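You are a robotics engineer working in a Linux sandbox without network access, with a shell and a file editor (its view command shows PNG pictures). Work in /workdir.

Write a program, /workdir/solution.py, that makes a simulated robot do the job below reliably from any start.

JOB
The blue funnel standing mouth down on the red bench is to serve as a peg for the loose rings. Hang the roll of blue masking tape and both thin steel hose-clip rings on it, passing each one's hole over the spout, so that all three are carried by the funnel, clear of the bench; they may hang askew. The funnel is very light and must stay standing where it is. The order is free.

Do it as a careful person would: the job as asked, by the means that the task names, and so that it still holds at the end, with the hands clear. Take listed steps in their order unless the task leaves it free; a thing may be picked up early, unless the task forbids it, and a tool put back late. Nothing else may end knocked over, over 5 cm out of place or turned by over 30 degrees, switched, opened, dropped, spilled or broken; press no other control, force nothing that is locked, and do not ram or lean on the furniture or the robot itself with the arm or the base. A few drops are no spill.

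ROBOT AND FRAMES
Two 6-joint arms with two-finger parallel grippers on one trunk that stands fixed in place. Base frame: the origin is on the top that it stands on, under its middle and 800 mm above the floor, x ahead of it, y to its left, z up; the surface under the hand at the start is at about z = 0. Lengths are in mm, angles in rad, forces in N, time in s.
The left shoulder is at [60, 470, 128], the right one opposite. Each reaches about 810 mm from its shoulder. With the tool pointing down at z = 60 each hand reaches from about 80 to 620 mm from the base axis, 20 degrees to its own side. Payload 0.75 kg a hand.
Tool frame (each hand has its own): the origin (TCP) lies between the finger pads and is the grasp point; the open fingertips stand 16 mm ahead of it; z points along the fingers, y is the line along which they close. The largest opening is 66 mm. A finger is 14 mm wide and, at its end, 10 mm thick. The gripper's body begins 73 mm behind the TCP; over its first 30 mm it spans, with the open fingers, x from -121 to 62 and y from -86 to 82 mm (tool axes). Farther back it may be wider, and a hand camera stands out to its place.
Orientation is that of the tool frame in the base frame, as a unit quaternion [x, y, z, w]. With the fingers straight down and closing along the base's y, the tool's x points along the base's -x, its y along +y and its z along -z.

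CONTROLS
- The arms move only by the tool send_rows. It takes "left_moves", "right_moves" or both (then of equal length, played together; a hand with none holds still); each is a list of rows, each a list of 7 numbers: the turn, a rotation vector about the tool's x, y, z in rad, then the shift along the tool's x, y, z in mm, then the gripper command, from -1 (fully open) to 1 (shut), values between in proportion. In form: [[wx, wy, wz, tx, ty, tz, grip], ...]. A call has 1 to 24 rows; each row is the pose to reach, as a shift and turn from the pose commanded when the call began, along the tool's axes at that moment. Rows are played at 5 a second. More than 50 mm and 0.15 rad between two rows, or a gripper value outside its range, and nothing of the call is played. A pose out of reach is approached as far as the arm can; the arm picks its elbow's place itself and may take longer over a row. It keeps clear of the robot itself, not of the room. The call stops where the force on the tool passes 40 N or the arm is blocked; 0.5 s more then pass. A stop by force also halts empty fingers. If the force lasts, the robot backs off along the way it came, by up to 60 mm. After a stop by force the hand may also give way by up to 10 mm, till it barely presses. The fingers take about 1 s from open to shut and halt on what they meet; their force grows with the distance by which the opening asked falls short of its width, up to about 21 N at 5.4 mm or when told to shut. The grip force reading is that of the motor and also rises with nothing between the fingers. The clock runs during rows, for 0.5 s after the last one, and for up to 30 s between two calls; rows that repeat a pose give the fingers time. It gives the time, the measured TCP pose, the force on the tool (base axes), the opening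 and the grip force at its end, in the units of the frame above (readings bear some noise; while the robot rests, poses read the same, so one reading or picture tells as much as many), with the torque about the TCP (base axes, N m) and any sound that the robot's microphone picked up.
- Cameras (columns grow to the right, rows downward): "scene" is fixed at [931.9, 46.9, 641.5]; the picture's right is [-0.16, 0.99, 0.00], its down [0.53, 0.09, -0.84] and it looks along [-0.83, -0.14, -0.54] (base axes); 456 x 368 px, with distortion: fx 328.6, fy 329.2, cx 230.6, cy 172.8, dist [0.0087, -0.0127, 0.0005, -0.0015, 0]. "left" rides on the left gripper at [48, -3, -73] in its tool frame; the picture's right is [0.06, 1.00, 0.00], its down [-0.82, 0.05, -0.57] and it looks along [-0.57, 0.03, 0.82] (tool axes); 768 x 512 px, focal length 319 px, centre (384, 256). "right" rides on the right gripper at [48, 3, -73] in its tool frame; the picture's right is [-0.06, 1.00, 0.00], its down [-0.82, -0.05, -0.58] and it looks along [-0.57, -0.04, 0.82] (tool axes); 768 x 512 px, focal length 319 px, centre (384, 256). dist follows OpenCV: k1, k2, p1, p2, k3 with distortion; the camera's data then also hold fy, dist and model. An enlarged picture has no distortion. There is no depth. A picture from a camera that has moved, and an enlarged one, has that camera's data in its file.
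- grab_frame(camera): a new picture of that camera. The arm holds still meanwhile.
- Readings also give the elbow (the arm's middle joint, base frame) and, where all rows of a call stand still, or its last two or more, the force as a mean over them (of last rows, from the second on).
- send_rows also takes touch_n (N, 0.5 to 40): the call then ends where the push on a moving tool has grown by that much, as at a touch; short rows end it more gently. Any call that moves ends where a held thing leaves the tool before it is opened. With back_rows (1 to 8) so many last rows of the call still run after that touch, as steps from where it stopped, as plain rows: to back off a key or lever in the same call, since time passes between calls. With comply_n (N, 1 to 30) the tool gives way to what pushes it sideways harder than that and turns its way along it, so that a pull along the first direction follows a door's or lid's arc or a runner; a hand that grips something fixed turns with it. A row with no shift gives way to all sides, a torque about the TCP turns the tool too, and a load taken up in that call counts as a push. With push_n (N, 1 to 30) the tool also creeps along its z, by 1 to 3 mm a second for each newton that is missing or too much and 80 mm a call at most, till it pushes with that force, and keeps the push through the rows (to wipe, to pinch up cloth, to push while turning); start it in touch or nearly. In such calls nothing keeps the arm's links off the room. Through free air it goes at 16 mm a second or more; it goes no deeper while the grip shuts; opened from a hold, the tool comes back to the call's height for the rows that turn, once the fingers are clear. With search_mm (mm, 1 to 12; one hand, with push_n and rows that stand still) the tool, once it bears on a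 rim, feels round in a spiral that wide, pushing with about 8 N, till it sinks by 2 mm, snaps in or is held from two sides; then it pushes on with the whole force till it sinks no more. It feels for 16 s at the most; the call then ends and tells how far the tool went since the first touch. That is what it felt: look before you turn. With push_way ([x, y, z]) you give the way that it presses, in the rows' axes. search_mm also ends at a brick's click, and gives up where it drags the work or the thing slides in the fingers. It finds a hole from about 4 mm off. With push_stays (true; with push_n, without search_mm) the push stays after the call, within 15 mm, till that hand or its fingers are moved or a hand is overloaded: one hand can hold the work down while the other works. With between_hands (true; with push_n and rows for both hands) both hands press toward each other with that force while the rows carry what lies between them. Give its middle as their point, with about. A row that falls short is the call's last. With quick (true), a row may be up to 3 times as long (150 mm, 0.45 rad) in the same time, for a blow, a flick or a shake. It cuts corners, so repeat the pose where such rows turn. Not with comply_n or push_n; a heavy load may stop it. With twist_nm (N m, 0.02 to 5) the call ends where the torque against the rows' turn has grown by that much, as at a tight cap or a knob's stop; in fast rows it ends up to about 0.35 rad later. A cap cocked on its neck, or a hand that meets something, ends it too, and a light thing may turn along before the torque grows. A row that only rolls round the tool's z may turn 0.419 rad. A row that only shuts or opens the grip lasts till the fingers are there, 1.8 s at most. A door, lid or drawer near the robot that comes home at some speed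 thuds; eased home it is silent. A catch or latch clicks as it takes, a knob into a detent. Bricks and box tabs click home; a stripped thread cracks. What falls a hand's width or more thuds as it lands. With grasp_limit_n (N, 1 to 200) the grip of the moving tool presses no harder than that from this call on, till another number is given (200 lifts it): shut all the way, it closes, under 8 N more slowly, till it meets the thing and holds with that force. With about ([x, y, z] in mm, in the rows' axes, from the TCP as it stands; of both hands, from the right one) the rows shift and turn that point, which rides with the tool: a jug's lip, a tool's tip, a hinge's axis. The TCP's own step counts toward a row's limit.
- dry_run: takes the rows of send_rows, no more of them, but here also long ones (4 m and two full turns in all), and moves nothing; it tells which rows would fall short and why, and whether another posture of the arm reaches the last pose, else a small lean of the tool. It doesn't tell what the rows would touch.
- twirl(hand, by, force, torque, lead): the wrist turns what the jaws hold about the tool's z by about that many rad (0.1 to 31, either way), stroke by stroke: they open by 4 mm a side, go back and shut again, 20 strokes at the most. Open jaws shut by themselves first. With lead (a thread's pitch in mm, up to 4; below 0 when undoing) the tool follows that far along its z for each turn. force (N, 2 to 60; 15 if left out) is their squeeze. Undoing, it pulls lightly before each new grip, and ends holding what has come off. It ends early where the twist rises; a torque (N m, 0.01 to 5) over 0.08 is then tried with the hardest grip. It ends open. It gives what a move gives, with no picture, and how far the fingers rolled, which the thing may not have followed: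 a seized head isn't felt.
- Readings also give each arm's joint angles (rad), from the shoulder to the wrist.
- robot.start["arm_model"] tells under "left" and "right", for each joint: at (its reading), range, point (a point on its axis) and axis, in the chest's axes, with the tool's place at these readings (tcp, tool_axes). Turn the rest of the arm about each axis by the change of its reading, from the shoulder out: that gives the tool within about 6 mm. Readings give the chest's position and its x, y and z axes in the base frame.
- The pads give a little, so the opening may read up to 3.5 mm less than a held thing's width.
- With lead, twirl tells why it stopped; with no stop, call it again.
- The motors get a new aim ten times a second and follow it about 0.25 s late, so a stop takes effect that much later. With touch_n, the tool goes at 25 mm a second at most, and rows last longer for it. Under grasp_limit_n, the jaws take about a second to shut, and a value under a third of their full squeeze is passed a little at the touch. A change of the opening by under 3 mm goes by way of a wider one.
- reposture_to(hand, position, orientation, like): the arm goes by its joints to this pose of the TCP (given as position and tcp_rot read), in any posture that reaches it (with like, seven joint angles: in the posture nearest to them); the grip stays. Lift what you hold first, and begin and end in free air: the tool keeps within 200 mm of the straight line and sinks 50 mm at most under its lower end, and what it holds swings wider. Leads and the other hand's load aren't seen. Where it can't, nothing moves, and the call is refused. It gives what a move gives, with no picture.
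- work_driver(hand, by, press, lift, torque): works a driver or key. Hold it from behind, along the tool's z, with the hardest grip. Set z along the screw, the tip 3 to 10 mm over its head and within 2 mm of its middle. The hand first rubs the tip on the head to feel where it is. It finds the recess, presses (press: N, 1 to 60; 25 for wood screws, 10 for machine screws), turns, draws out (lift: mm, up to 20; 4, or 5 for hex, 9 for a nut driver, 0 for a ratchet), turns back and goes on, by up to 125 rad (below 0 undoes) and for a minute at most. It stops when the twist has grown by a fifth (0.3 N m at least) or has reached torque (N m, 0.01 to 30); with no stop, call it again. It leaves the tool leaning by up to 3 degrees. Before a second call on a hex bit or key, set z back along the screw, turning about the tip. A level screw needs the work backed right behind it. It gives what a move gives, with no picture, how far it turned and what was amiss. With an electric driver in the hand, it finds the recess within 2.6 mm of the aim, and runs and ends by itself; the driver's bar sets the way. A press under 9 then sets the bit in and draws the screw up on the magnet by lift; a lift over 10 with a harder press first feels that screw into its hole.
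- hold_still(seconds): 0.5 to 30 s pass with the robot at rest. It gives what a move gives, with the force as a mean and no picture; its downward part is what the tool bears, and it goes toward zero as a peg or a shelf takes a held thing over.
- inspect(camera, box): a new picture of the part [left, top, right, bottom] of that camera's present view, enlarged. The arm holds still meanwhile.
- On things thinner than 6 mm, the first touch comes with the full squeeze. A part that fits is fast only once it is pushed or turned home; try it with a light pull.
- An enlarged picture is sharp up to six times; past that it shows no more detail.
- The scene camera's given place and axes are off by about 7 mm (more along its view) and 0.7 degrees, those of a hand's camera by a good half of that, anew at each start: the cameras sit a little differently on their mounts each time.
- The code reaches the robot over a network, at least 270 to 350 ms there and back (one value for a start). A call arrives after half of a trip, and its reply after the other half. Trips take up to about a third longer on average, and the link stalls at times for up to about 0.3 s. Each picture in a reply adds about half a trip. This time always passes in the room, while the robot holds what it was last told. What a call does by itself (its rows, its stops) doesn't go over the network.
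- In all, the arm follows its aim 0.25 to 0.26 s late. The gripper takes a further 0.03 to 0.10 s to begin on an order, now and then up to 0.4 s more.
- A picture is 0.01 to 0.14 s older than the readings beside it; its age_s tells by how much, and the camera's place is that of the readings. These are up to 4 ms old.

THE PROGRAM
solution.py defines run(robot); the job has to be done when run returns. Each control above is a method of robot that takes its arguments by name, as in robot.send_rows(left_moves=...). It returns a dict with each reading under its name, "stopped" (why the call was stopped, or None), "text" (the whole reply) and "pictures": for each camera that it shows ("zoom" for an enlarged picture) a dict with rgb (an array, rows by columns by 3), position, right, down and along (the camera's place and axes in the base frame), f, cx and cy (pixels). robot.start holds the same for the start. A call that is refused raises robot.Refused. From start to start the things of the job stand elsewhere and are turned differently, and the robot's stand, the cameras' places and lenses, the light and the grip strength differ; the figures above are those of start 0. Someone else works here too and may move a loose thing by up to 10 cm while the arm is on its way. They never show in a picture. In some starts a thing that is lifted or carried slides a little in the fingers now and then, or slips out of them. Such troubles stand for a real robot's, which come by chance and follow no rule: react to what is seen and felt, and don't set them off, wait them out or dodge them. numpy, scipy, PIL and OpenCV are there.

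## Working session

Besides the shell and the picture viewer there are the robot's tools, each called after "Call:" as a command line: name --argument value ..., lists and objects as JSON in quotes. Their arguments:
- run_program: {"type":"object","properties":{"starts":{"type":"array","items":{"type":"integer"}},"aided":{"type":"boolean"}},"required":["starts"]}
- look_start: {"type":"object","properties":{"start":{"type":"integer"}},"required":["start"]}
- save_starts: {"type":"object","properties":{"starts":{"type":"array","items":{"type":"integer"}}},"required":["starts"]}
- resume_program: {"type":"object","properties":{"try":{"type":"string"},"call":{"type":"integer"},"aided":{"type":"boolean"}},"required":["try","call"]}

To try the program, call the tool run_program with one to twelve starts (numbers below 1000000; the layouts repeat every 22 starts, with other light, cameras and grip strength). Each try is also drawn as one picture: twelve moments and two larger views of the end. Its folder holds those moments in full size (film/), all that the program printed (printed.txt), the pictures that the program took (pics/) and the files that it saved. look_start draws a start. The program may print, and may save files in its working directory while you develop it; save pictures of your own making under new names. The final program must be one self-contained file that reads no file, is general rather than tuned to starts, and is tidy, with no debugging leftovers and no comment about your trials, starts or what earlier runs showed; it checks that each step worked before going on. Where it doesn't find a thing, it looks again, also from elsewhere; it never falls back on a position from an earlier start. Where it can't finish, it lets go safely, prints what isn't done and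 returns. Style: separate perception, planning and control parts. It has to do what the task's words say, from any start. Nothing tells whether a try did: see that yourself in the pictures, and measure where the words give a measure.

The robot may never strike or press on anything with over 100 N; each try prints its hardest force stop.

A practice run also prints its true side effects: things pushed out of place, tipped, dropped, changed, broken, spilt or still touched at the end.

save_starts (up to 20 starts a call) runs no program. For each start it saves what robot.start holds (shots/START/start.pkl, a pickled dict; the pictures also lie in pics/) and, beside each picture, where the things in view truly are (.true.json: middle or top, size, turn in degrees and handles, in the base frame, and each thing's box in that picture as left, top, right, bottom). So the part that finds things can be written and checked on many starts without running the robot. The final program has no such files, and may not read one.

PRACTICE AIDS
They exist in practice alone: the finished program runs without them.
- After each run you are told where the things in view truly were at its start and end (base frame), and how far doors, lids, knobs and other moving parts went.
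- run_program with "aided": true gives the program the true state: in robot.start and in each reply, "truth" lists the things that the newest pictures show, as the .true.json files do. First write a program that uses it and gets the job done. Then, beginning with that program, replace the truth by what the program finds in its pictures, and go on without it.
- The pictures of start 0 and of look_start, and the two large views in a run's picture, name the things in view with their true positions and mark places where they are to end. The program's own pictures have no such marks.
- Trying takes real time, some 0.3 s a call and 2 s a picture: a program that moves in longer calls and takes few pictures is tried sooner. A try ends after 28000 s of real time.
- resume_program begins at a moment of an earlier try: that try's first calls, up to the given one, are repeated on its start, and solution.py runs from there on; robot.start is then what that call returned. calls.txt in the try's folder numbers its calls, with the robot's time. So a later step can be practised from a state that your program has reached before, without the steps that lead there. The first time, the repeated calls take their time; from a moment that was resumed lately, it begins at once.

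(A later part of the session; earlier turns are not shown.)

Call:
run_program --starts '[2,21,10]' --aided true

```text
start 2: the program ran to its end; ended at 0 s after 0 calls; force stops 0; side effects: none; picture: runs/004_start2/film.png
truly, at the start (base frame, mm): masking tape middle [256.0, 247.0, 13.0], turned -71.0 degrees; funnel middle [200.0, 63.0, 63.0], turned -179.0 degrees; hose clip middle [137.0, -63.0, 6.0], turned 93.0 degrees; hose clip middle [41.0, 168.0, 6.0], turned 38.0 degrees; C-clamp screw middle [278.0, -477.0, 13.0], turned to 0.0 degrees (shut 0.0, open 16920.0); tin of brake grease middle [515.0, -430.0, 15.0], turned -80.0 degrees; old dirty brake caliper right sleeve middle [285.0, 379.0, 35.0], slid to 0.0 (shut 0.0, open 58.0); pink shop rag middle [404.0, -605.0, 14.0]; old dirty brake caliper bleed screw middle [333.0, 402.0, 39.0], turned to 0.0 degrees (shut 0.0, open 90.0); caliper guide pin middle [435.0, -329.0, 7.0], turned -99.0 degrees; old dirty brake caliper piston middle [263.0, 429.0, 37.0], slid to 8.4 (shut 0.0, open 16.0); C-clamp foot middle [274.0, -371.0, 13.0], slid to 0.0 (shut 0.0, open 118.0); measuring jug middle [605.0, -525.0, 73.0], turned -20.0 degrees; blue C-clamp middle [307.0, -318.0, 13.0], turned -88.0 degrees; old dirty brake caliper middle [264.0, 429.0, 36.0], turned -94.0 degrees; lid middle [650.0, -385.0, 216.0], turned -82.0 degrees
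truly, at the end (base frame, mm): masking tape middle [256.0, 247.0, 13.0], turned -71.0 degrees; funnel middle [200.0, 63.0, 63.0], turned -179.0 degrees; hose clip middle [137.0, -63.0, 6.0], turned 93.0 degrees; hose clip middle [41.0, 168.0, 6.0], turned 38.0 degrees; C-clamp screw middle [278.0, -477.0, 13.0], turned to 0.0 degrees (shut 0.0, open 16920.0); tin of brake grease middle [515.0, -430.0, 15.0], turned -80.0 degrees; old dirty brake caliper right sleeve middle [285.0, 379.0, 35.0], slid to 0.0 (shut 0.0, open 58.0); pink shop rag middle [404.0, -605.0, 14.0]; old dirty brake caliper bleed screw middle [333.0, 402.0, 39.0], turned to 0.0 degrees (shut 0.0, open 90.0); caliper guide pin middle [435.0, -329.0, 7.0], turned -99.0 degrees; old dirty brake caliper piston middle [263.0, 429.0, 37.0], slid to 8.4 (shut 0.0, open 16.0); C-clamp foot middle [274.0, -371.0, 13.0], slid to 0.0 (shut 0.0, open 118.0); measuring jug middle [605.0, -525.0, 73.0], turned -20.0 degrees; blue C-clamp middle [307.0, -318.0, 13.0], turned -88.0 degrees; old dirty brake caliper middle [264.0, 429.0, 36.0], turned -94.0 degrees; lid middle [650.0, -385.0, 216.0], turned -82.0 degrees
truly, parts that move: C-clamp screw turns from 0 (shut) to 16920 (open) degrees: 0 at the start, 0 to 0 on the way, 0 at the end; old dirty brake caliper right sleeve slides from 0 (shut) to 58 (open) mm: 0 at the start, 0 to 0 on the way, 0 at the end; old dirty brake caliper bleed screw turns from 0 (shut) to 90 (open) degrees: 0 at the start, 0 to 0 on the way, 0 at the end; old dirty brake caliper piston slides from 0 (shut) to 16 (open) mm: 8.4 at the start, 8.4 to 8.4 on the way, 8.4 at the end; C-clamp foot slides from 0 (shut) to 118 (open) mm: 0 at the start, 0 to 0 on the way, 0 at the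 end
ntre': [256.0, 247.0, 13.0], 'size': [112.0, 112.0, 25.0], 'yaw': -71.0, 'tilt': 0, 'foot_top_z': [0.0, 25.0]}, {'name': 'funnel', 'centre': [200.0, 63.0, 63.0], 'size': [135.0, 115.0, 125.0], 'yaw': -179.0, 'tilt': 0, 'foot_top_z': [0.0, 125.0]}, {'name': 'hose clip', 'centre': [137.0, -63.0, 6.0], 'size': [42.0, 49.0, 12.0], 'yaw': 93.0, 'tilt': 0, 'foot_top_z': [0.0, 12.0]}, {'name': 'hose clip', 'centre': [41.0, 168.0, 6.0], 'size': [42.0, 49.0, 12.0], 'yaw': 38.0, 'tilt': 0, 'foot_top_z': [0.0, 12.0]}, {'name': 'C-clamp screw', 'centre': [278.0, -477.0, 13.0], 'handles': [[310.0, -535.0, 13.0]], 'moves': 'turns', 'axis': [-0.03, 1.0, 0.0], 'pivot': [277.0, -450.0, 13.0], 'now': 0.0, 'shut_open': [0.0, 16920.0]}, {'name': 'tin of brake grease', 'centre': [515.0, -430.0, 15.0], 'size': [80.0, 80.0, 29.0], 'yaw': -80.0, 'tilt': 0, 'foot_top_z': [0.0, 29.0]}, {'name': 'old dirty brake caliper right sleeve', 'centre': [285.0, 379.0, 35.0], 'moves': 'slides', 'axis': [1.0, -0.07, 0.0], 'now': 0.0, 'shut_open': [0.0, 58.0]}, {'name': 'pink shop rag', 'centre': [404.0, -605.0, 14.0], 'corners': [[483.0, -613.0, 22.0], [382.0, -520.0, 16.0], [349.0, -641.0, 1.0], [442.0, -662.0, 42.0]], 'top_z': 45.0}, {'name': 'old dirty brake caliper bleed screw', 'centre': [333.0, 402.0, 39.0], 'handles': [[335.0, 402.0, 39.0]], 'moves': 'turns', 'axis': [1.0, -0.07, 0.0], 'pivot': [331.0, 402.0, 39.0], 'now': 0.0, 'shut_open': [0.0, 90.0]}, {'name': 'caliper guide pin', 'centre': [435.0, -329.0, 7.0], 'size': [98.0, 15.0, 13.0], 'yaw': -99.0, 'tilt': 0, 'foot_top_z': [0.0, 13.0]}, {'name': 'old dirty brake caliper piston', 'centre': [263.0, 429.0, 37.0], 'moves': 'slides', 'axis': [-1.0, 0.07, 0.0], 'now': 8.4, 'shut_open': [0.0, 16.0]}, {'name': 'C-clamp foot', 'centre': [274.0, -371.0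, 13.0], 'moves': 'slides', 'axis': [-0.03, 1.0, 0.0], 'now': 0.0, 'shut_open': [0.0, 118.0]}, {'name': 'measuring jug', 'centre': [605.0, -525.0, 73.0], 'size': [173.0, 120.0, 145.0], 'yaw': -20.0, 'tilt': 0, 'foot_top_z': [0.0, 145.0], 'handles': [[681.0, -552.0, 80.0]]}, {'name': 'blue C-clamp', 'centre': [307.0, -318.0, 13.0], 'size': [179.0, 94.0, 25.0], 'yaw': -88.0, 'tilt': 0, 'foot_top_z': [0.0, 25.0]}, {'name': 'old dirty brake caliper', 'centre': [264.0, 429.0, 36.0], 'size': [151.0, 166.0, 73.0], 'yaw': -94.0, 'tilt': 0, 'foot_top_z': [0.0, 73.0]}, {'name': 'lid', 'centre': [650.0, -385.0, 216.0], 'size': [40.0, 40.0, 22.0], 'yaw': -82.0, 'tilt': 0, 'foot_top_z': [205.0, 227.0]}]

start 21: the program ran to its end; ended at 0 s after 0 calls; force stops 0; side effects: none; picture: runs/004_start21/film.png
truly, at the start (base frame, mm): masking tape middle [271.0, 427.0, 13.0], turned -164.0 degrees; funnel middle [206.0, 249.0, 63.0], turned 33.0 degrees; hose clip middle [24.0, 163.0, 6.0], turned 140.0 degrees; hose clip middle [60.0, 370.0, 6.0], turned -73.0 degrees; pink shop rag middle [404.0, -405.0, 14.0]; wire brush middle [305.0, -515.0, 20.0], turned -86.0 degrees; parts scale tare button middle [489.0, -555.0, 19.0], slid to -0.0 (shut 0.0, open 2.0); grease brush middle [410.0, -610.0, 5.0], turned -82.0 degrees; parts scale middle [575.0, -500.0, 9.0], turned -90.0 degrees; vernier gauge middle [207.0, -501.0, 3.0], turned -87.0 degrees; vernier slider middle [213.0, -455.0, 4.0], slid to 30.0 (shut 0.0, open 150.0); measuring jug middle [605.0, -325.0, 73.0], turned -20.0 degrees; C-clamp screw middle [278.0, -277.0, 13.0], turned to 0.0 degrees (shut 0.0, open 16920.0); tin of brake grease middle [515.0, -230.0, 15.0], turned -80.0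 degrees; black worn brake pad middle [195.0, -280.0, 5.0], turned -97.0 degrees; C-clamp foot middle [274.0, -171.0, 13.0], slid to 0.0 (shut 0.0, open 118.0)
truly, at the end (base frame, mm): masking tape middle [271.0, 427.0, 13.0], turned -164.0 degrees; funnel middle [206.0, 249.0, 63.0], turned 33.0 degrees; hose clip middle [24.0, 163.0, 6.0], turned 140.0 degrees; hose clip middle [60.0, 370.0, 6.0], turned -73.0 degrees; pink shop rag middle [404.0, -405.0, 14.0]; wire brush middle [305.0, -515.0, 20.0], turned -86.0 degrees; parts scale tare button middle [489.0, -555.0, 19.0], slid to -0.0 (shut 0.0, open 2.0); grease brush middle [410.0, -610.0, 5.0], turned -82.0 degrees; parts scale middle [575.0, -500.0, 9.0], turned -90.0 degrees; vernier gauge middle [207.0, -501.0, 3.0], turned -87.0 degrees; vernier slider middle [213.0, -455.0, 4.0], slid to 30.0 (shut 0.0, open 150.0); measuring jug middle [605.0, -325.0, 73.0], turned -20.0 degrees; C-clamp screw middle [278.0, -277.0, 13.0], turned to 0.0 degrees (shut 0.0, open 16920.0); tin of brake grease middle [515.0, -230.0, 15.0], turned -80.0 degrees; black worn brake pad middle [195.0, -280.0, 5.0], turned -97.0 degrees; C-clamp foot middle [274.0, -171.0, 13.0], slid to 0.0 (shut 0.0, open 118.0)
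truly, parts that move: parts scale tare button slides from 0 (shut) to 2 (open) mm: -0 at the start, -0 to -0 on the way, -0 at the end; vernier slider slides from 0 (shut) to 150 (open) mm: 30 at the start, 30 to 30 on the way, 30 at the end; C-clamp screw turns from 0 (shut) to 16920 (open) degrees: 0 at the start, 0 to 0 on the way, 0 at the end; C-clamp foot slides from 0 (shut) to 118 (open) mm: 0 at the start, 0 to 0 on the way, 0 at the end
, 13.0], 'size': [112.0, 112.0, 25.0], 'yaw': -164.0, 'tilt': 0, 'foot_top_z': [0.0, 25.0]}, {'name': 'funnel', 'centre': [206.0, 249.0, 63.0], 'size': [135.0, 115.0, 125.0], 'yaw': 33.0, 'tilt': 0, 'foot_top_z': [0.0, 125.0]}, {'name': 'hose clip', 'centre': [24.0, 163.0, 6.0], 'size': [42.0, 49.0, 12.0], 'yaw': 140.0, 'tilt': 0, 'foot_top_z': [0.0, 12.0]}, {'name': 'hose clip', 'centre': [60.0, 370.0, 6.0], 'size': [42.0, 49.0, 12.0], 'yaw': -73.0, 'tilt': 0, 'foot_top_z': [0.0, 12.0]}, {'name': 'pink shop rag', 'centre': [404.0, -405.0, 14.0], 'corners': [[483.0, -413.0, 22.0], [382.0, -320.0, 16.0], [349.0, -441.0, 1.0], [442.0, -462.0, 42.0]], 'top_z': 45.0}, {'name': 'wire brush', 'centre': [305.0, -515.0, 20.0], 'size': [266.0, 30.0, 40.0], 'yaw': -86.0, 'tilt': 0, 'foot_top_z': [0.0, 40.0], 'handles': [[300.0, -439.0, 33.0]]}, {'name': 'parts scale tare button', 'centre': [489.0, -555.0, 19.0], 'handles': [[489.0, -555.0, 21.0]], 'moves': 'slides', 'axis': [0.0, 0.0, -1.0], 'now': -0.0, 'shut_open': [0.0, 2.0]}, {'name': 'grease brush', 'centre': [410.0, -610.0, 5.0], 'size': [136.0, 32.0, 10.0], 'yaw': -82.0, 'tilt': 0, 'foot_top_z': [0.0, 10.0], 'handles': [[404.0, -570.0, 5.0]]}, {'name': 'parts scale', 'centre': [575.0, -500.0, 9.0], 'size': [170.0, 220.0, 18.0], 'yaw': -90.0, 'tilt': 0, 'foot_top_z': [0.0, 18.0]},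 {'name': 'vernier gauge', 'centre': [207.0, -501.0, 3.0], 'size': [219.0, 56.0, 6.0], 'yaw': -87.0, 'tilt': 0, 'foot_top_z': [0.0, 6.0]}, {'name': 'vernier slider', 'centre': [213.0, -455.0, 4.0], 'handles': [[210.0, -478.0, 6.0]], 'moves': 'slides', 'axis': [0.05, -1.0, 0.0], 'now': 30.0, 'shut_open': [0.0, 150.0]}, {'name': 'measuring jug', 'centre': [605.0, -325.0, 73.0], 'size': [173.0, 120.0, 145.0], 'yaw': -20.0, 'tilt': 0, 'foot_top_z': [0.0, 145.0], 'handles': [[681.0, -352.0, 80.0]]}, {'name': 'C-clamp screw', 'centre': [278.0, -277.0, 13.0], 'handles': [[310.0, -335.0, 13.0]], 'moves': 'turns', 'axis': [-0.03, 1.0, 0.0], 'pivot': [277.0, -250.0, 13.0], 'now': 0.0, 'shut_open': [0.0, 16920.0]}, {'name': 'tin of brake grease', 'centre': [515.0, -230.0, 15.0], 'size': [80.0, 80.0, 29.0], 'yaw': -80.0, 'tilt': 0, 'foot_top_z': [0.0, 29.0]}, {'name': 'black worn brake pad', 'centre': [195.0, -280.0, 5.0], 'size': [160.0, 11.0, 48.0], 'yaw': -97.0, 'tilt': 90, 'foot_top_z': [0.0, 11.0]}, {'name': 'C-clamp foot', 'centre': [274.0, -171.0, 13.0], 'moves': 'slides', 'axis': [-0.03, 1.0, 0.0], 'now': 0.0, 'shut_open': [0.0, 118.0]}]

start 10: the program ran to its end; ended at 0 s after 0 calls; force stops 0; side effects: none; picture: runs/004_start10/film.png
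truly, at the start (base frame, mm): masking tape middle [272.0, 426.0, 13.0], turned -164.0 degrees; funnel middle [235.0, 245.0, 63.0], turned 20.0 degrees; hose clip middle [20.0, 204.0, 6.0], turned 17.0 degrees; hose clip middle [154.0, 447.0, 6.0], turned -87.0 degrees; pink shop rag middle [404.0, -405.0, 14.0]; wire brush middle [305.0, -515.0, 20.0], turned -86.0 degrees; parts scale tare button middle [489.0, -555.0, 19.0], slid to -0.0 (shut 0.0, open 2.0); grease brush middle [410.0, -610.0, 5.0], turned -82.0 degrees; parts scale middle [575.0, -500.0, 9.0], turned -90.0 degrees; vernier gauge middle [207.0, -501.0, 3.0], turned -87.0 degrees; vernier slider middle [213.0, -455.0, 4.0], slid to 30.0 (shut 0.0, open 150.0); measuring jug middle [605.0, -325.0, 73.0], turned -20.0 degrees; C-clamp screw middle [278.0, -277.0, 13.0], turned to 0.0 degrees (shut 0.0, open 16920.0); tin of brake grease middle [515.0, -230.0, 15.0], turned -80.0 degrees; black worn brake pad middle [195.0, -280.0, 5.0], turned -97.0 degrees; old rusty brake caliper left sleeve middle [293.0, 118.0, 35.0], slid to 0.0 (shut 0.0, open 58.0)
truly, at the end (base frame, mm): masking tape middle [272.0, 426.0, 13.0], turned -164.0 degrees; funnel middle [235.0, 245.0, 63.0], turned 20.0 degrees; hose clip middle [20.0, 204.0, 6.0], turned 17.0 degrees; hose clip middle [154.0, 447.0, 6.0], turned -87.0 degrees; pink shop rag middle [404.0, -405.0, 14.0]; wire brush middle [305.0, -515.0, 20.0], turned -86.0 degrees; parts scale tare button middle [489.0, -555.0, 19.0], slid to -0.0 (shut 0.0, open 2.0); grease brush middle [410.0, -610.0, 5.0], turned -82.0 degrees; parts scale middle [575.0, -500.0, 9.0], turned -90.0 degrees; vernier gauge middle [207.0, -501.0, 3.0], turned -87.0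 degrees; vernier slider middle [213.0, -455.0, 4.0], slid to 30.0 (shut 0.0, open 150.0); measuring jug middle [605.0, -325.0, 73.0], turned -20.0 degrees; C-clamp screw middle [278.0, -277.0, 13.0], turned to 0.0 degrees (shut 0.0, open 16920.0); tin of brake grease middle [515.0, -230.0, 15.0], turned -80.0 degrees; black worn brake pad middle [195.0, -280.0, 5.0], turned -97.0 degrees; old rusty brake caliper left sleeve middle [293.0, 118.0, 35.0], slid to 0.0 (shut 0.0, open 58.0)
truly, parts that move: parts scale tare button slides from 0 (shut) to 2 (open) mm: -0 at the start, -0 to -0 on the way, -0 at the end; vernier slider slides from 0 (shut) to 150 (open) mm: 30 at the start, 30 to 30 on the way, 30 at the end; C-clamp screw turns from 0 (shut) to 16920 (open) degrees: 0 at the start, 0 to 0 on the way, 0 at the end; old rusty brake caliper left sleeve slides from 0 (shut) to 58 (open) mm: 0 at the start, 0 to 0 on the way, 0 at the end
.0, 112.0, 25.0], 'yaw': -164.0, 'tilt': 0, 'foot_top_z': [0.0, 25.0]}, {'name': 'funnel', 'centre': [235.0, 245.0, 63.0], 'size': [135.0, 115.0, 125.0], 'yaw': 20.0, 'tilt': 0, 'foot_top_z': [0.0, 125.0]}, {'name': 'hose clip', 'centre': [20.0, 204.0, 6.0], 'size': [42.0, 49.0, 12.0], 'yaw': 17.0, 'tilt': 0, 'foot_top_z': [0.0, 12.0]}, {'name': 'hose clip', 'centre': [154.0, 447.0, 6.0], 'size': [42.0, 49.0, 12.0], 'yaw': -87.0, 'tilt': 0, 'foot_top_z': [0.0, 12.0]}, {'name': 'pink shop rag', 'centre': [404.0, -405.0, 14.0], 'corners': [[483.0, -413.0, 22.0], [382.0, -320.0, 16.0], [349.0, -441.0, 1.0], [442.0, -462.0, 42.0]], 'top_z': 45.0}, {'name': 'wire brush', 'centre': [305.0, -515.0, 20.0], 'size': [266.0, 30.0, 40.0], 'yaw': -86.0, 'tilt': 0, 'foot_top_z': [0.0, 40.0], 'handles': [[300.0, -439.0, 33.0]]}, {'name':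 'parts scale tare button', 'centre': [489.0, -555.0, 19.0], 'handles': [[489.0, -555.0, 21.0]], 'moves': 'slides', 'axis': [0.0, 0.0, -1.0], 'now': -0.0, 'shut_open': [0.0, 2.0]}, {'name': 'grease brush', 'centre': [410.0, -610.0, 5.0], 'size': [136.0, 32.0, 10.0], 'yaw': -82.0, 'tilt': 0, 'foot_top_z': [0.0, 10.0], 'handles': [[404.0, -570.0, 5.0]]}, {'name': 'parts scale', 'centre': [575.0, -500.0, 9.0], 'size': [170.0, 220.0, 18.0], 'yaw': -90.0, 'tilt': 0, 'foot_top_z': [0.0, 18.0]}, {'name': 'vernier gauge', 'centre': [207.0, -501.0, 3.0], 'size': [219.0, 56.0, 6.0], 'yaw': -87.0, 'tilt': 0, 'foot_top_z': [0.0, 6.0]}, {'name': 'vernier slider', 'centre': [213.0, -455.0, 4.0], 'handles': [[210.0, -478.0, 6.0]], 'moves': 'slides', 'axis': [0.05, -1.0, 0.0], 'now': 30.0, 'shut_open': [0.0, 150.0]}, {'name': 'measuring jug', 'centre': [605.0, -325.0, 73.0], 'size': [173.0, 120.0, 145.0], 'yaw': -20.0, 'tilt': 0, 'foot_top_z': [0.0, 145.0], 'handles': [[681.0, -352.0, 80.0]]}, {'name': 'C-clamp screw', 'centre': [278.0, -277.0, 13.0], 'handles': [[310.0, -335.0, 13.0]], 'moves': 'turns', 'axis': [-0.03, 1.0, 0.0], 'pivot': [277.0, -250.0, 13.0], 'now': 0.0, 'shut_open': [0.0, 16920.0]}, {'name': 'tin of brake grease', 'centre': [515.0, -230.0, 15.0], 'size': [80.0, 80.0, 29.0], 'yaw': -80.0, 'tilt': 0, 'foot_top_z': [0.0, 29.0]}, {'name': 'black worn brake pad', 'centre': [195.0, -280.0, 5.0], 'size': [160.0, 11.0, 48.0], 'yaw': -97.0, 'tilt': 90, 'foot_top_z': [0.0, 11.0]}, {'name': 'old rusty brake caliper left sleeve', 'centre': [293.0, 118.0, 35.0], 'moves': 'slides', 'axis': [0.99, 0.12, 0.0], 'now': 0.0, 'shut_open': [0.0, 58.0]}]
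```

```bash
cd /workdir && cat > solution.py <<'EOF'
import numpy as np
def proj(c, p):
    d = np.array(p) - c['position']
    z = d @ c['along']
    return c['cx'] + c['f'] * (d @ c['right']) / z, c['cy'] + c['f'] * (d @ c['down']) / z
def run(robot):
    print([m for m in dir(robot) if not m.startswith('_')])
    things = robot.start['truth']
    c = robot.start['pictures']['scene']
    for t in things:
        if t['name'] in ('hose clip', 'funnel', 'masking tape'):
            cx, cy = proj(c, t['centre'])
            box = [int(max(0,cx - 46)), int(max(0,cy - 46)), int(min(456,cx + 46)), int(min(368,cy + 46))]
            rep = robot.inspect(camera='scene', box=box)
            z = rep['pictures']['zoom']
            print(t['name'], box, {k: (v.shape if k == 'rgb' else v) for k, v in z.items()})
    print(rep['text'], rep.keys())
    rep = robot.inspect(camera='scene', box=[0,0,456,368])
    print(rep['pictures']['zoom']['rgb'].shape)
    print("\n"*3+"."*3000)
EOF
```

```text
(no output)
```

Call:
run_program --starts '[2,31]' --aided true

```text
start 2: the program ran to its end; ended at 3 s after 5 calls; force stops 0; side effects: none; picture: runs/005_start2/film.png
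truly, at the start (base frame, mm): masking tape middle [256.0, 247.0, 13.0], turned -71.0 degrees; funnel middle [200.0, 63.0, 63.0], turned -179.0 degrees; hose clip middle [137.0, -63.0, 6.0], turned 93.0 degrees; hose clip middle [41.0, 168.0, 6.0], turned 38.0 degrees; C-clamp screw middle [278.0, -477.0, 13.0], turned to 0.0 degrees (shut 0.0, open 16920.0); tin of brake grease middle [515.0, -430.0, 15.0], turned -80.0 degrees; old dirty brake caliper right sleeve middle [285.0, 379.0, 35.0], slid to 0.0 (shut 0.0, open 58.0); pink shop rag middle [404.0, -605.0, 14.0]; old dirty brake caliper bleed screw middle [333.0, 402.0, 39.0], turned to 0.0 degrees (shut 0.0, open 90.0); caliper guide pin middle [435.0, -329.0, 7.0], turned -99.0 degrees; old dirty brake caliper piston middle [263.0, 429.0, 37.0], slid to 8.4 (shut 0.0, open 16.0); C-clamp foot middle [274.0, -371.0, 13.0], slid to 0.0 (shut 0.0, open 118.0); measuring jug middle [605.0, -525.0, 73.0], turned -20.0 degrees; blue C-clamp middle [307.0, -318.0, 13.0], turned -88.0 degrees; old dirty brake caliper middle [264.0, 429.0, 36.0], turned -94.0 degrees; lid middle [650.0, -385.0, 216.0], turned -82.0 degrees
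truly, at the end (base frame, mm): masking tape middle [256.0, 247.0, 13.0], turned -71.0 degrees; funnel middle [200.0, 63.0, 63.0], turned -179.0 degrees; hose clip middle [137.0, -63.0, 6.0], turned 93.0 degrees; hose clip middle [41.0, 168.0, 6.0], turned 38.0 degrees; C-clamp screw middle [278.0, -477.0, 13.0], turned to 0.0 degrees (shut 0.0, open 16920.0); tin of brake grease middle [515.0, -430.0, 15.0], turned -80.0 degrees; old dirty brake caliper right sleeve middle [285.0, 379.0, 35.0], slid to 0.0 (shut 0.0, open 58.0); pink shop rag middle [404.0, -605.0, 14.0]; old dirty brake caliper bleed screw middle [333.0, 402.0, 39.0], turned to 0.0 degrees (shut 0.0, open 90.0); caliper guide pin middle [435.0, -329.0, 7.0], turned -99.0 degrees; old dirty brake caliper piston middle [263.0, 429.0, 37.0], slid to 8.4 (shut 0.0, open 16.0); C-clamp foot middle [274.0, -371.0, 13.0], slid to 0.0 (shut 0.0, open 118.0); measuring jug middle [605.0, -525.0, 73.0], turned -20.0 degrees; blue C-clamp middle [307.0, -318.0, 13.0], turned -88.0 degrees; old dirty brake caliper middle [264.0, 429.0, 36.0], turned -94.0 degrees; lid middle [650.0, -385.0, 216.0], turned -82.0 degrees
truly, parts that move: C-clamp screw turns from 0 (shut) to 16920 (open) degrees: 0 at the start, 0 to 0 on the way, 0 at the end; old dirty brake caliper right sleeve slides from 0 (shut) to 58 (open) mm: 0 at the start, 0 to 0 on the way, 0 at the end; old dirty brake caliper bleed screw turns from 0 (shut) to 90 (open) degrees: 0 at the start, 0 to 0 on the way, 0 at the end; old dirty brake caliper piston slides from 0 (shut) to 16 (open) mm: 8.4 at the start, 8.4 to 8.4 on the way, 8.4 at the end; C-clamp foot slides from 0 (shut) to 118 (open) mm: 0 at the start, 0 to 0 on the way, 0 at the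 end; old dirty brake caliper left sleeve slides from 0 (shut) to 58 (open) mm: 0 at the start, 0 to 0 on the way, 0 at the end
................................................................................................................................................................................................................................................................................................................................................................................................................................................................................................................................................................................................................................................................................................................................................................................................................................................................................................................................................................................................................................................................................................................................................................................................................................................................................................................................................................................................................................................................................................................................................................................................................................................................................................................................................................................................................................................................................................................................................................................................................................................................................................................................................................................................................................................................................................................................................................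...................................................................................................................................................................................................................................

start 31: the program ran to its end; ended at 3 s after 5 calls; force stops 0; side effects: none; picture: runs/005_start31/film.png
truly, at the start (base frame, mm): masking tape middle [270.0, 450.0, 13.0], turned -90.0 degrees; funnel middle [178.0, 317.0, 63.0], turned -5.0 degrees; hose clip middle [59.0, 133.0, 6.0], turned -130.0 degrees; hose clip middle [48.0, 347.0, 6.0], turned -140.0 degrees; pink shop rag middle [404.0, -405.0, 14.0]; wire brush middle [305.0, -515.0, 20.0], turned -86.0 degrees; parts scale tare button middle [489.0, -555.0, 19.0], slid to -0.0 (shut 0.0, open 2.0); grease brush middle [410.0, -610.0, 5.0], turned -82.0 degrees; parts scale middle [575.0, -500.0, 9.0], turned -90.0 degrees; vernier gauge middle [207.0, -501.0, 3.0], turned -87.0 degrees; vernier slider middle [213.0, -455.0, 4.0], slid to 30.0 (shut 0.0, open 150.0); measuring jug middle [605.0, -325.0, 73.0], turned -20.0 degrees; C-clamp screw middle [278.0, -277.0, 13.0], turned to 0.0 degrees (shut 0.0, open 16920.0); tin of brake grease middle [515.0, -230.0, 15.0], turned -80.0 degrees; old rusty brake caliper left sleeve middle [293.0, 118.0, 35.0], slid to 0.0 (shut 0.0, open 58.0); black worn brake pad middle [195.0, -280.0, 5.0], turned -97.0 degrees
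truly, at the end (base frame, mm): masking tape middle [270.0, 450.0, 13.0], turned -90.0 degrees; funnel middle [178.0, 317.0, 63.0], turned -5.0 degrees; hose clip middle [59.0, 133.0, 6.0], turned -130.0 degrees; hose clip middle [48.0, 347.0, 6.0], turned -140.0 degrees; pink shop rag middle [404.0, -405.0, 14.0]; wire brush middle [305.0, -515.0, 20.0], turned -86.0 degrees; parts scale tare button middle [489.0, -555.0, 19.0], slid to -0.0 (shut 0.0, open 2.0); grease brush middle [410.0, -610.0, 5.0], turned -82.0 degrees; parts scale middle [575.0, -500.0, 9.0], turned -90.0 degrees; vernier gauge middle [207.0, -501.0, 3.0], turned -87.0 degrees; vernier slider middle [213.0, -455.0, 4.0], slid to 30.0 (shut 0.0, open 150.0); measuring jug middle [605.0, -325.0, 73.0], turned -20.0 degrees; C-clamp screw middle [278.0, -277.0, 13.0], turned to 0.0 degrees (shut 0.0, open 16920.0); tin of brake grease middle [515.0, -230.0, 15.0], turned -80.0 degrees; black worn brake pad middle [195.0, -280.0, 5.0], turned -97.0 degrees; old rusty brake caliper left sleeve middle [293.0, 118.0, 35.0], slid to 0.0 (shut 0.0, open 58.0)
truly, parts that move: parts scale tare button slides from 0 (shut) to 2 (open) mm: -0 at the start, -0 to -0 on the way, -0 at the end; vernier slider slides from 0 (shut) to 150 (open) mm: 30 at the start, 30 to 30 on the way, 30 at the end; C-clamp screw turns from 0 (shut) to 16920 (open) degrees: 0 at the start, 0 to 0 on the way, 0 at the end; old rusty brake caliper left sleeve slides from 0 (shut) to 58 (open) mm: 0 at the start, 0 to 0 on the way, 0 at the end
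................................................................................................................................................................................................................................................................................................................................................................................................................................................................................................................................................................................................................................................................................................................................................................................................................................................................................................................................................................................................................................................................................................................................................................................................................................................................................................................................................................................................................................................................................................................................................................................................................................................................................................................................................................................................................................................................................................................................................................................................................................................................................................................................................................................................................................................................................................................................................................................................................................................................................................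...................................................................................................
```

```bash
cd /workdir && ls -R runs/005_start2 && cut -c1-600 runs/005_start2/printed.txt | head -40; cat runs/005_start2/calls.txt; python3 -c "
from PIL import Image
import glob
fs=sorted(glob.glob('/workdir/runs/005_start2/pics/*zoom*.png'))[:4]+sorted(glob.glob('/workdir/runs/005_start31/pics/*zoom*.png'))[:4]
ims=[Image.open(f) for f in fs]
print([i.size for i in ims])
W=Image.new('RGB',(480*4,480*2))
for k,i in enumerate(ims): W.paste(i.resize((480,480)),(480*(k%4),480*(k//4)))
W.save('/workdir/m0.png')
"
```

```text
runs/005_start2:
calls.txt
film
film.png
pics
printed.txt
solution.py

runs/005_start2/film:
00_0s.png
01_0s.png
02_0s.png
03_0s.png
04_0s.png
05_0s.png
06_3s.png
07_3s.png
08_3s.png
09_3s.png
10_3s.png
11_3s.png

runs/005_start2/pics:
000_left.json
000_left.png
000_right.json
000_right.png
000_scene.json
000_scene.png
001_zoom.json
001_zoom.png
002_zoom.json
002_zoom.png
003_zoom.json
003_zoom.png
004_zoom.json
004_zoom.png
005_zoom.json
005_zoom.png
['Refused', 'start']
masking tape [75, 188, 167, 280] {'position': array([-472.1,  488.2,  672.5]), 'right': array([-0.5768, -0.8169,  0.    ]), 'down': array([-0.4642,  0.3278, -0.8228]), 'along': array([ 0.6721, -0.4746, -0.5683]), 'f': 1939.3, 'cx': 671.8, 'cy': -61.5, 'age_s': 0.093, 'rgb': (373, 456, 3)}
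funnel [165, 150, 257, 242] {'position': array([-472.1,  488.2,  672.5]), 'right': array([-0.5768, -0.8169,  0.    ]), 'down': array([-0.4642,  0.3278, -0.8228]), 'along': array([ 0.6721, -0.4746, -0.5683]), 'f': 1939.3, 'cx': 307.3, 'cy': 92.1, 'age_s': 0.076, 'rgb': (373, 456, 3)}
hose clip [229, 165, 321, 257] {'position': array([-472.1,  488.2,  672.5]), 'right': array([-0.5768, -0.8169,  0.    ]), 'down': array([-0.4642,  0.3278, -0.8228]), 'along': array([ 0.6721, -0.4746, -0.5683]), 'f': 1939.3, 'cx': 47.7, 'cy': 31.5, 'age_s': 0.092, 'rgb': (373, 456, 3)}
hose clip [165, 238, 257, 330] {'position': array([-472.1,  488.2,  672.5]), 'right': array([-0.5768, -0.8169,  0.    ]), 'down': array([-0.4642,  0.3278, -0.8228]), 'along': array([ 0.6721, -0.4746, -0.5683]), 'f': 1939.3, 'cx': 307.1, 'cy': -263.9, 'age_s': 0.094, 'rgb': (373, 456, 3)}
4.06 times; it has an f, cx and cy of its own dict_keys(['stopped', 'text', '4.06 times; it has an f, cx and cy of its own', 'truth', 'pictures'])
(373, 456, 3)



........................................................................................................................................................................................................................................................................................................................................................................................................................................................................................................................................................................................................................
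1 0.3 s inspect
2 0.8 s inspect
3 1.4 s inspect
4 1.9 s inspect
5 2.5 s inspect
[(456, 373), (456, 373), (456, 373), (456, 373), (456, 373), (456, 373), (456, 373), (456, 373)]
```

View /workdir/m0.png

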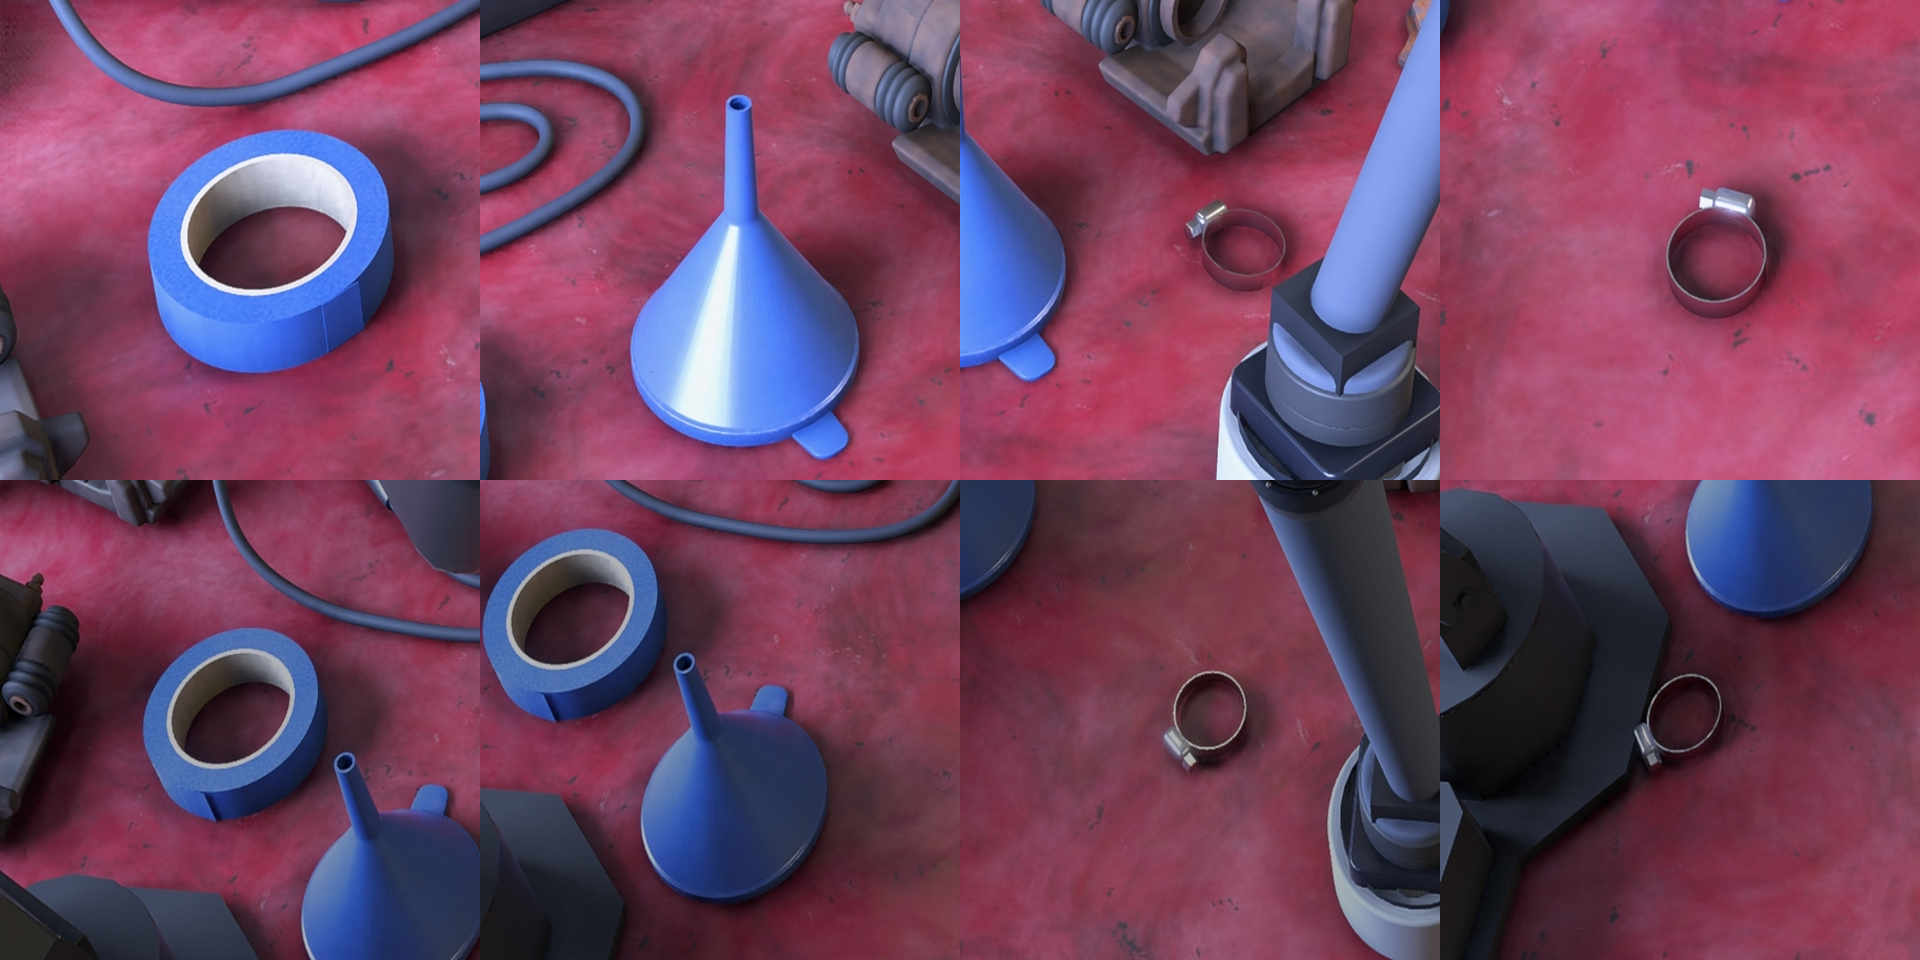

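```bash
mkdir -p /workdir/dev && cd /workdir/dev && cat > lib0.py <<'EOF'
import numpy as np, pickle, json
from scipy.spatial.transform import Rotation as Rot
np.set_printoptions(precision=2, suppress=True, linewidth=200)
_LOG = open('log.txt', 'a')
def log(*a):
    print(*a, file=_LOG, flush=True)
def rv(v): return Rot.from_rotvec(v).as_matrix()
def rvec(R): return Rot.from_matrix(R).as_rotvec()
DOWN = np.diag([-1., 1., -1.])
def tool_rot(yaw, pitch=0., roll=0.):
    """yaw: heading of tool -x (camera's look direction); pitch>0: fingers point ahead along heading"""
    return rv([0, 0, yaw]) @ rv([0, -pitch, 0]) @ rv([roll, 0, 0]) @ DOWN
def proj(c, p):
    d = np.array(p) - c['position']
    z = d @ c['along']
    return np.array([c['cx'] + c['f'] * (d @ c['right']) / z, c['cy'] + c['f'] * (d @ c['down']) / z])
class Arm:
    def __init__(s, robot, hand):
        s.robot, s.hand = robot, hand
        s.grip = -1.
        s.read(robot.start)
        s.cp, s.cR = s.p.copy(), s.R.copy()
    def read(s, r):
        s.last = r
        h = s.hand
        s.p = np.array(r[h + '_position'], float)
        s.R = Rot.from_quat(r[h + '_tcp_rot']).as_matrix()
        s.q = np.array(r[h + '_joint angles'])
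        s.w = r[h + '_gripper_width']; s.F = np.array(r[h + '_force'])
    def rows(s, p, R, step=40., astep=0.12, grip=None):
        t = s.cR.T @ (np.array(p) - s.cp); w = rvec(s.cR.T @ R)
        n = int(max(1, np.ceil(np.linalg.norm(t) / step), np.ceil(np.linalg.norm(w) / astep)))
        g = s.grip if grip is None else grip
        return [[*map(float, w * k / n), *map(float, t * k / n), g] for k in range(1, n + 1)]
    def go(s, p, R, step=40., astep=0.12, grip=None, hold=0, **kw):
        if grip is not None: s.grip = grip
        while True:
            rows = s.rows(p, R, step, astep)
            rows += [rows[-1]] * hold
            part = rows[:24]
            r = s.robot.send_rows(**{s.hand + '_moves': part}, **kw)
            s.cp = s.cp + s.cR @ np.array(part[-1][3:6]); s.cR = s.cR @ rv(part[-1][:3])
            s.read(r)
            log('go t=%.1f' % r['time'], 'cmd', s.cp, 'err', s.p - s.cp, 'rot', np.degrees(rvec(s.R @ s.cR.T)), 'F', s.F, 'w', s.w, 'q', s.q, r['stopped'], list(r['pictures']))
            if r['stopped']:
                log(r['text'])
                s.cp, s.cR = s.p.copy(), s.R.copy()
                return r
            if len(rows) <= 24: return r
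    def dry(s, poses):
        rows = [[*map(float, rvec(s.cR.T @ R)), *map(float, s.cR.T @ (np.array(p) - s.cp)), s.grip] for p, R in poses]
        return s.robot.dry_run(**{s.hand + '_moves': rows})
def things(r, name):
    return [t for t in r['truth'] if t['name'] == name]
EOF
cat > e1.py <<'EOF'
def run(robot):
    L = Arm(robot, 'left')
    clips = things(robot.start, 'hose clip')
    S = np.array([60, 470, 0.])
    c = min((np.array(t['centre']) for t in clips), key=lambda c: np.linalg.norm(c - S))
    az = np.arctan2(c[1] - 470, c[0] - 60); e = np.array([np.cos(az), np.sin(az), 0])
    r = L.go(L.cp, L.cR, hold=2)
    log(r['text'])
    p = S + e * 260 + [0, 0, 260]
    L.go(p, tool_rot(az))
    r = robot.grab_frame(camera='left')
    log(r['text'])
    L.go(S + e * 190 + [0, 0, 200], tool_rot(az, -0.45))
    r = robot.grab_frame(camera='left')
    u = proj(r['pictures']['left'], c)
    robot.inspect(camera='left', box=[int(u[0] - 120), int(max(0, u[1] - 80)), int(u[0] + 120), int(u[1] + 80)])
    r = robot.grab_frame(camera='scene')
    u = proj(r['pictures']['scene'], L.p + [0, 0, 50])
    robot.inspect(camera='scene', box=[int(u[0] - 60), int(max(0, u[1] - 60)), int(min(456, u[0] + 60)), int(u[1] + 60)])
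    for pitch in (0, -0.3, -0.6):
        for rad in (100, 130):
            r = L.dry([(S + e * (rad - 60 * np.sin(pitch)) + [0, 0, 18 + 60 * np.cos(pitch)], tool_rot(az, pitch)), (S + e * rad + [0, 0, 18], tool_rot(az, pitch))])
            log(pitch, rad, {k: v for k, v in r.items() if k not in ('truth',)})
EOF
cat lib0.py e1.py > ../solution.py
```

```text
(no output)
```

Call:
run_program --starts '[21,10]' --aided true

```text
start 21: the program ran to its end; ended at 13 s after 14 calls; force stops 0; side effects: none; picture: runs/006_start21/film.png
truly, at the start (base frame, mm): masking tape middle [271.0, 427.0, 13.0], turned -164.0 degrees; funnel middle [206.0, 249.0, 63.0], turned 33.0 degrees; hose clip middle [24.0, 163.0, 6.0], turned 140.0 degrees; hose clip middle [60.0, 370.0, 6.0], turned -73.0 degrees; pink shop rag middle [404.0, -405.0, 14.0]; wire brush middle [305.0, -515.0, 20.0], turned -86.0 degrees; parts scale tare button middle [489.0, -555.0, 19.0], slid to -0.0 (shut 0.0, open 2.0); grease brush middle [410.0, -610.0, 5.0], turned -82.0 degrees; parts scale middle [575.0, -500.0, 9.0], turned -90.0 degrees; vernier gauge middle [207.0, -501.0, 3.0], turned -87.0 degrees; vernier slider middle [213.0, -455.0, 4.0], slid to 30.0 (shut 0.0, open 150.0); measuring jug middle [605.0, -325.0, 73.0], turned -20.0 degrees; C-clamp screw middle [278.0, -277.0, 13.0], turned to 0.0 degrees (shut 0.0, open 16920.0); tin of brake grease middle [515.0, -230.0, 15.0], turned -80.0 degrees; black worn brake pad middle [195.0, -280.0, 5.0], turned -97.0 degrees; C-clamp foot middle [274.0, -171.0, 13.0], slid to 0.0 (shut 0.0, open 118.0)
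truly, at the end (base frame, mm): masking tape middle [271.0, 427.0, 13.0], turned -164.0 degrees; funnel middle [206.0, 249.0, 63.0], turned 33.0 degrees; hose clip middle [24.0, 163.0, 6.0], turned 140.0 degrees; hose clip middle [60.0, 370.0, 6.0], turned -73.0 degrees; pink shop rag middle [404.0, -405.0, 14.0]; wire brush middle [305.0, -515.0, 20.0], turned -86.0 degrees; parts scale tare button middle [489.0, -555.0, 19.0], slid to -0.0 (shut 0.0, open 2.0); grease brush middle [410.0, -610.0, 5.0], turned -82.0 degrees; parts scale middle [575.0, -500.0, 9.0], turned -90.0 degrees; vernier gauge middle [207.0, -501.0, 3.0], turned -87.0 degrees; vernier slider middle [213.0, -455.0, 4.0], slid to 30.0 (shut 0.0, open 150.0); measuring jug middle [605.0, -325.0, 73.0], turned -20.0 degrees; C-clamp screw middle [278.0, -277.0, 13.0], turned to 0.0 degrees (shut 0.0, open 16920.0); tin of brake grease middle [515.0, -230.0, 15.0], turned -80.0 degrees; black worn brake pad middle [195.0, -280.0, 5.0], turned -97.0 degrees; old rusty brake caliper middle [274.0, 66.0, 36.0], turned -83.0 degrees
truly, parts that move: parts scale tare button slides from 0 (shut) to 2 (open) mm: -0 at the start, -0 to -0 on the way, -0 at the end; vernier slider slides from 0 (shut) to 150 (open) mm: 30 at the start, 30 to 30 on the way, 30 at the end; C-clamp screw turns from 0 (shut) to 16920 (open) degrees: 0 at the start, 0 to 0 on the way, 0 at the end; C-clamp foot slides from 0 (shut) to 118 (open) mm: 0 at the start, 0 to 0 on the way, 0 at the end; old rusty brake caliper left sleeve slides from 0 (shut) to 58 (open) mm: 0 at the start, 0 to 0 on the way, 0 at the end; old rusty brake caliper piston slides from 0 (shut) to 16 (open) mm: 8.4 at the start, 8.4 to 8.4 on the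 way, 8.4 at the end

start 10: the program ran to its end; ended at 9 s after 14 calls; force stops 0; side effects: none; picture: runs/006_start10/film.png
truly, at the start (base frame, mm): masking tape middle [272.0, 426.0, 13.0], turned -164.0 degrees; funnel middle [235.0, 245.0, 63.0], turned 20.0 degrees; hose clip middle [20.0, 204.0, 6.0], turned 17.0 degrees; hose clip middle [154.0, 447.0, 6.0], turned -87.0 degrees; pink shop rag middle [404.0, -405.0, 14.0]; wire brush middle [305.0, -515.0, 20.0], turned -86.0 degrees; parts scale tare button middle [489.0, -555.0, 19.0], slid to -0.0 (shut 0.0, open 2.0); grease brush middle [410.0, -610.0, 5.0], turned -82.0 degrees; parts scale middle [575.0, -500.0, 9.0], turned -90.0 degrees; vernier gauge middle [207.0, -501.0, 3.0], turned -87.0 degrees; vernier slider middle [213.0, -455.0, 4.0], slid to 30.0 (shut 0.0, open 150.0); measuring jug middle [605.0, -325.0, 73.0], turned -20.0 degrees; C-clamp screw middle [278.0, -277.0, 13.0], turned to 0.0 degrees (shut 0.0, open 16920.0); tin of brake grease middle [515.0, -230.0, 15.0], turned -80.0 degrees; black worn brake pad middle [195.0, -280.0, 5.0], turned -97.0 degrees; old rusty brake caliper left sleeve middle [293.0, 118.0, 35.0], slid to 0.0 (shut 0.0, open 58.0)
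truly, at the end (base frame, mm): masking tape middle [272.0, 426.0, 13.0], turned -164.0 degrees; funnel middle [235.0, 245.0, 63.0], turned 20.0 degrees; hose clip middle [20.0, 204.0, 6.0], turned 17.0 degrees; hose clip middle [154.0, 447.0, 6.0], turned -87.0 degrees; pink shop rag middle [404.0, -405.0, 14.0]; wire brush middle [305.0, -515.0, 20.0], turned -86.0 degrees; parts scale tare button middle [489.0, -555.0, 19.0], slid to -0.0 (shut 0.0, open 2.0); old dirty brake caliper right sleeve middle [285.0, 579.0, 35.0], slid to 0.0 (shut 0.0, open 58.0); grease brush middle [410.0, -610.0, 5.0], turned -82.0 degrees; parts scale middle [575.0, -500.0, 9.0], turned -90.0 degrees; old dirty brake caliper piston middle [263.0, 629.0, 37.0], slid to 8.4 (shut 0.0, open 16.0); vernier gauge middle [207.0, -501.0, 3.0], turned -87.0 degrees; old dirty brake caliper middle [264.0, 629.0, 36.0], turned -94.0 degrees; vernier slider middle [213.0, -455.0, 4.0], slid to 30.0 (shut 0.0, open 150.0); measuring jug middle [605.0, -325.0, 73.0], turned -20.0 degrees; C-clamp screw middle [278.0, -277.0, 13.0], turned to 0.0 degrees (shut 0.0, open 16920.0)
truly, parts that move: parts scale tare button slides from 0 (shut) to 2 (open) mm: -0 at the start, -0 to -0 on the way, -0 at the end; vernier slider slides from 0 (shut) to 150 (open) mm: 30 at the start, 30 to 30 on the way, 30 at the end; C-clamp screw turns from 0 (shut) to 16920 (open) degrees: 0 at the start, 0 to 0 on the way, 0 at the end; old rusty brake caliper left sleeve slides from 0 (shut) to 58 (open) mm: 0 at the start, 0 to 0 on the way, 0 at the end; old dirty brake caliper right sleeve slides from 0 (shut) to 58 (open) mm: 0 at the start, 0 to 0 on the way, 0 at the end; old dirty brake caliper bleed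 screw turns from 0 (shut) to 90 (open) degrees: 0 at the start, 0 to 0 on the way, 0 at the end; old dirty brake caliper piston slides from 0 (shut) to 16 (open) mm: 8.4 at the start, 8.4 to 8.4 on the way, 8.4 at the end
```

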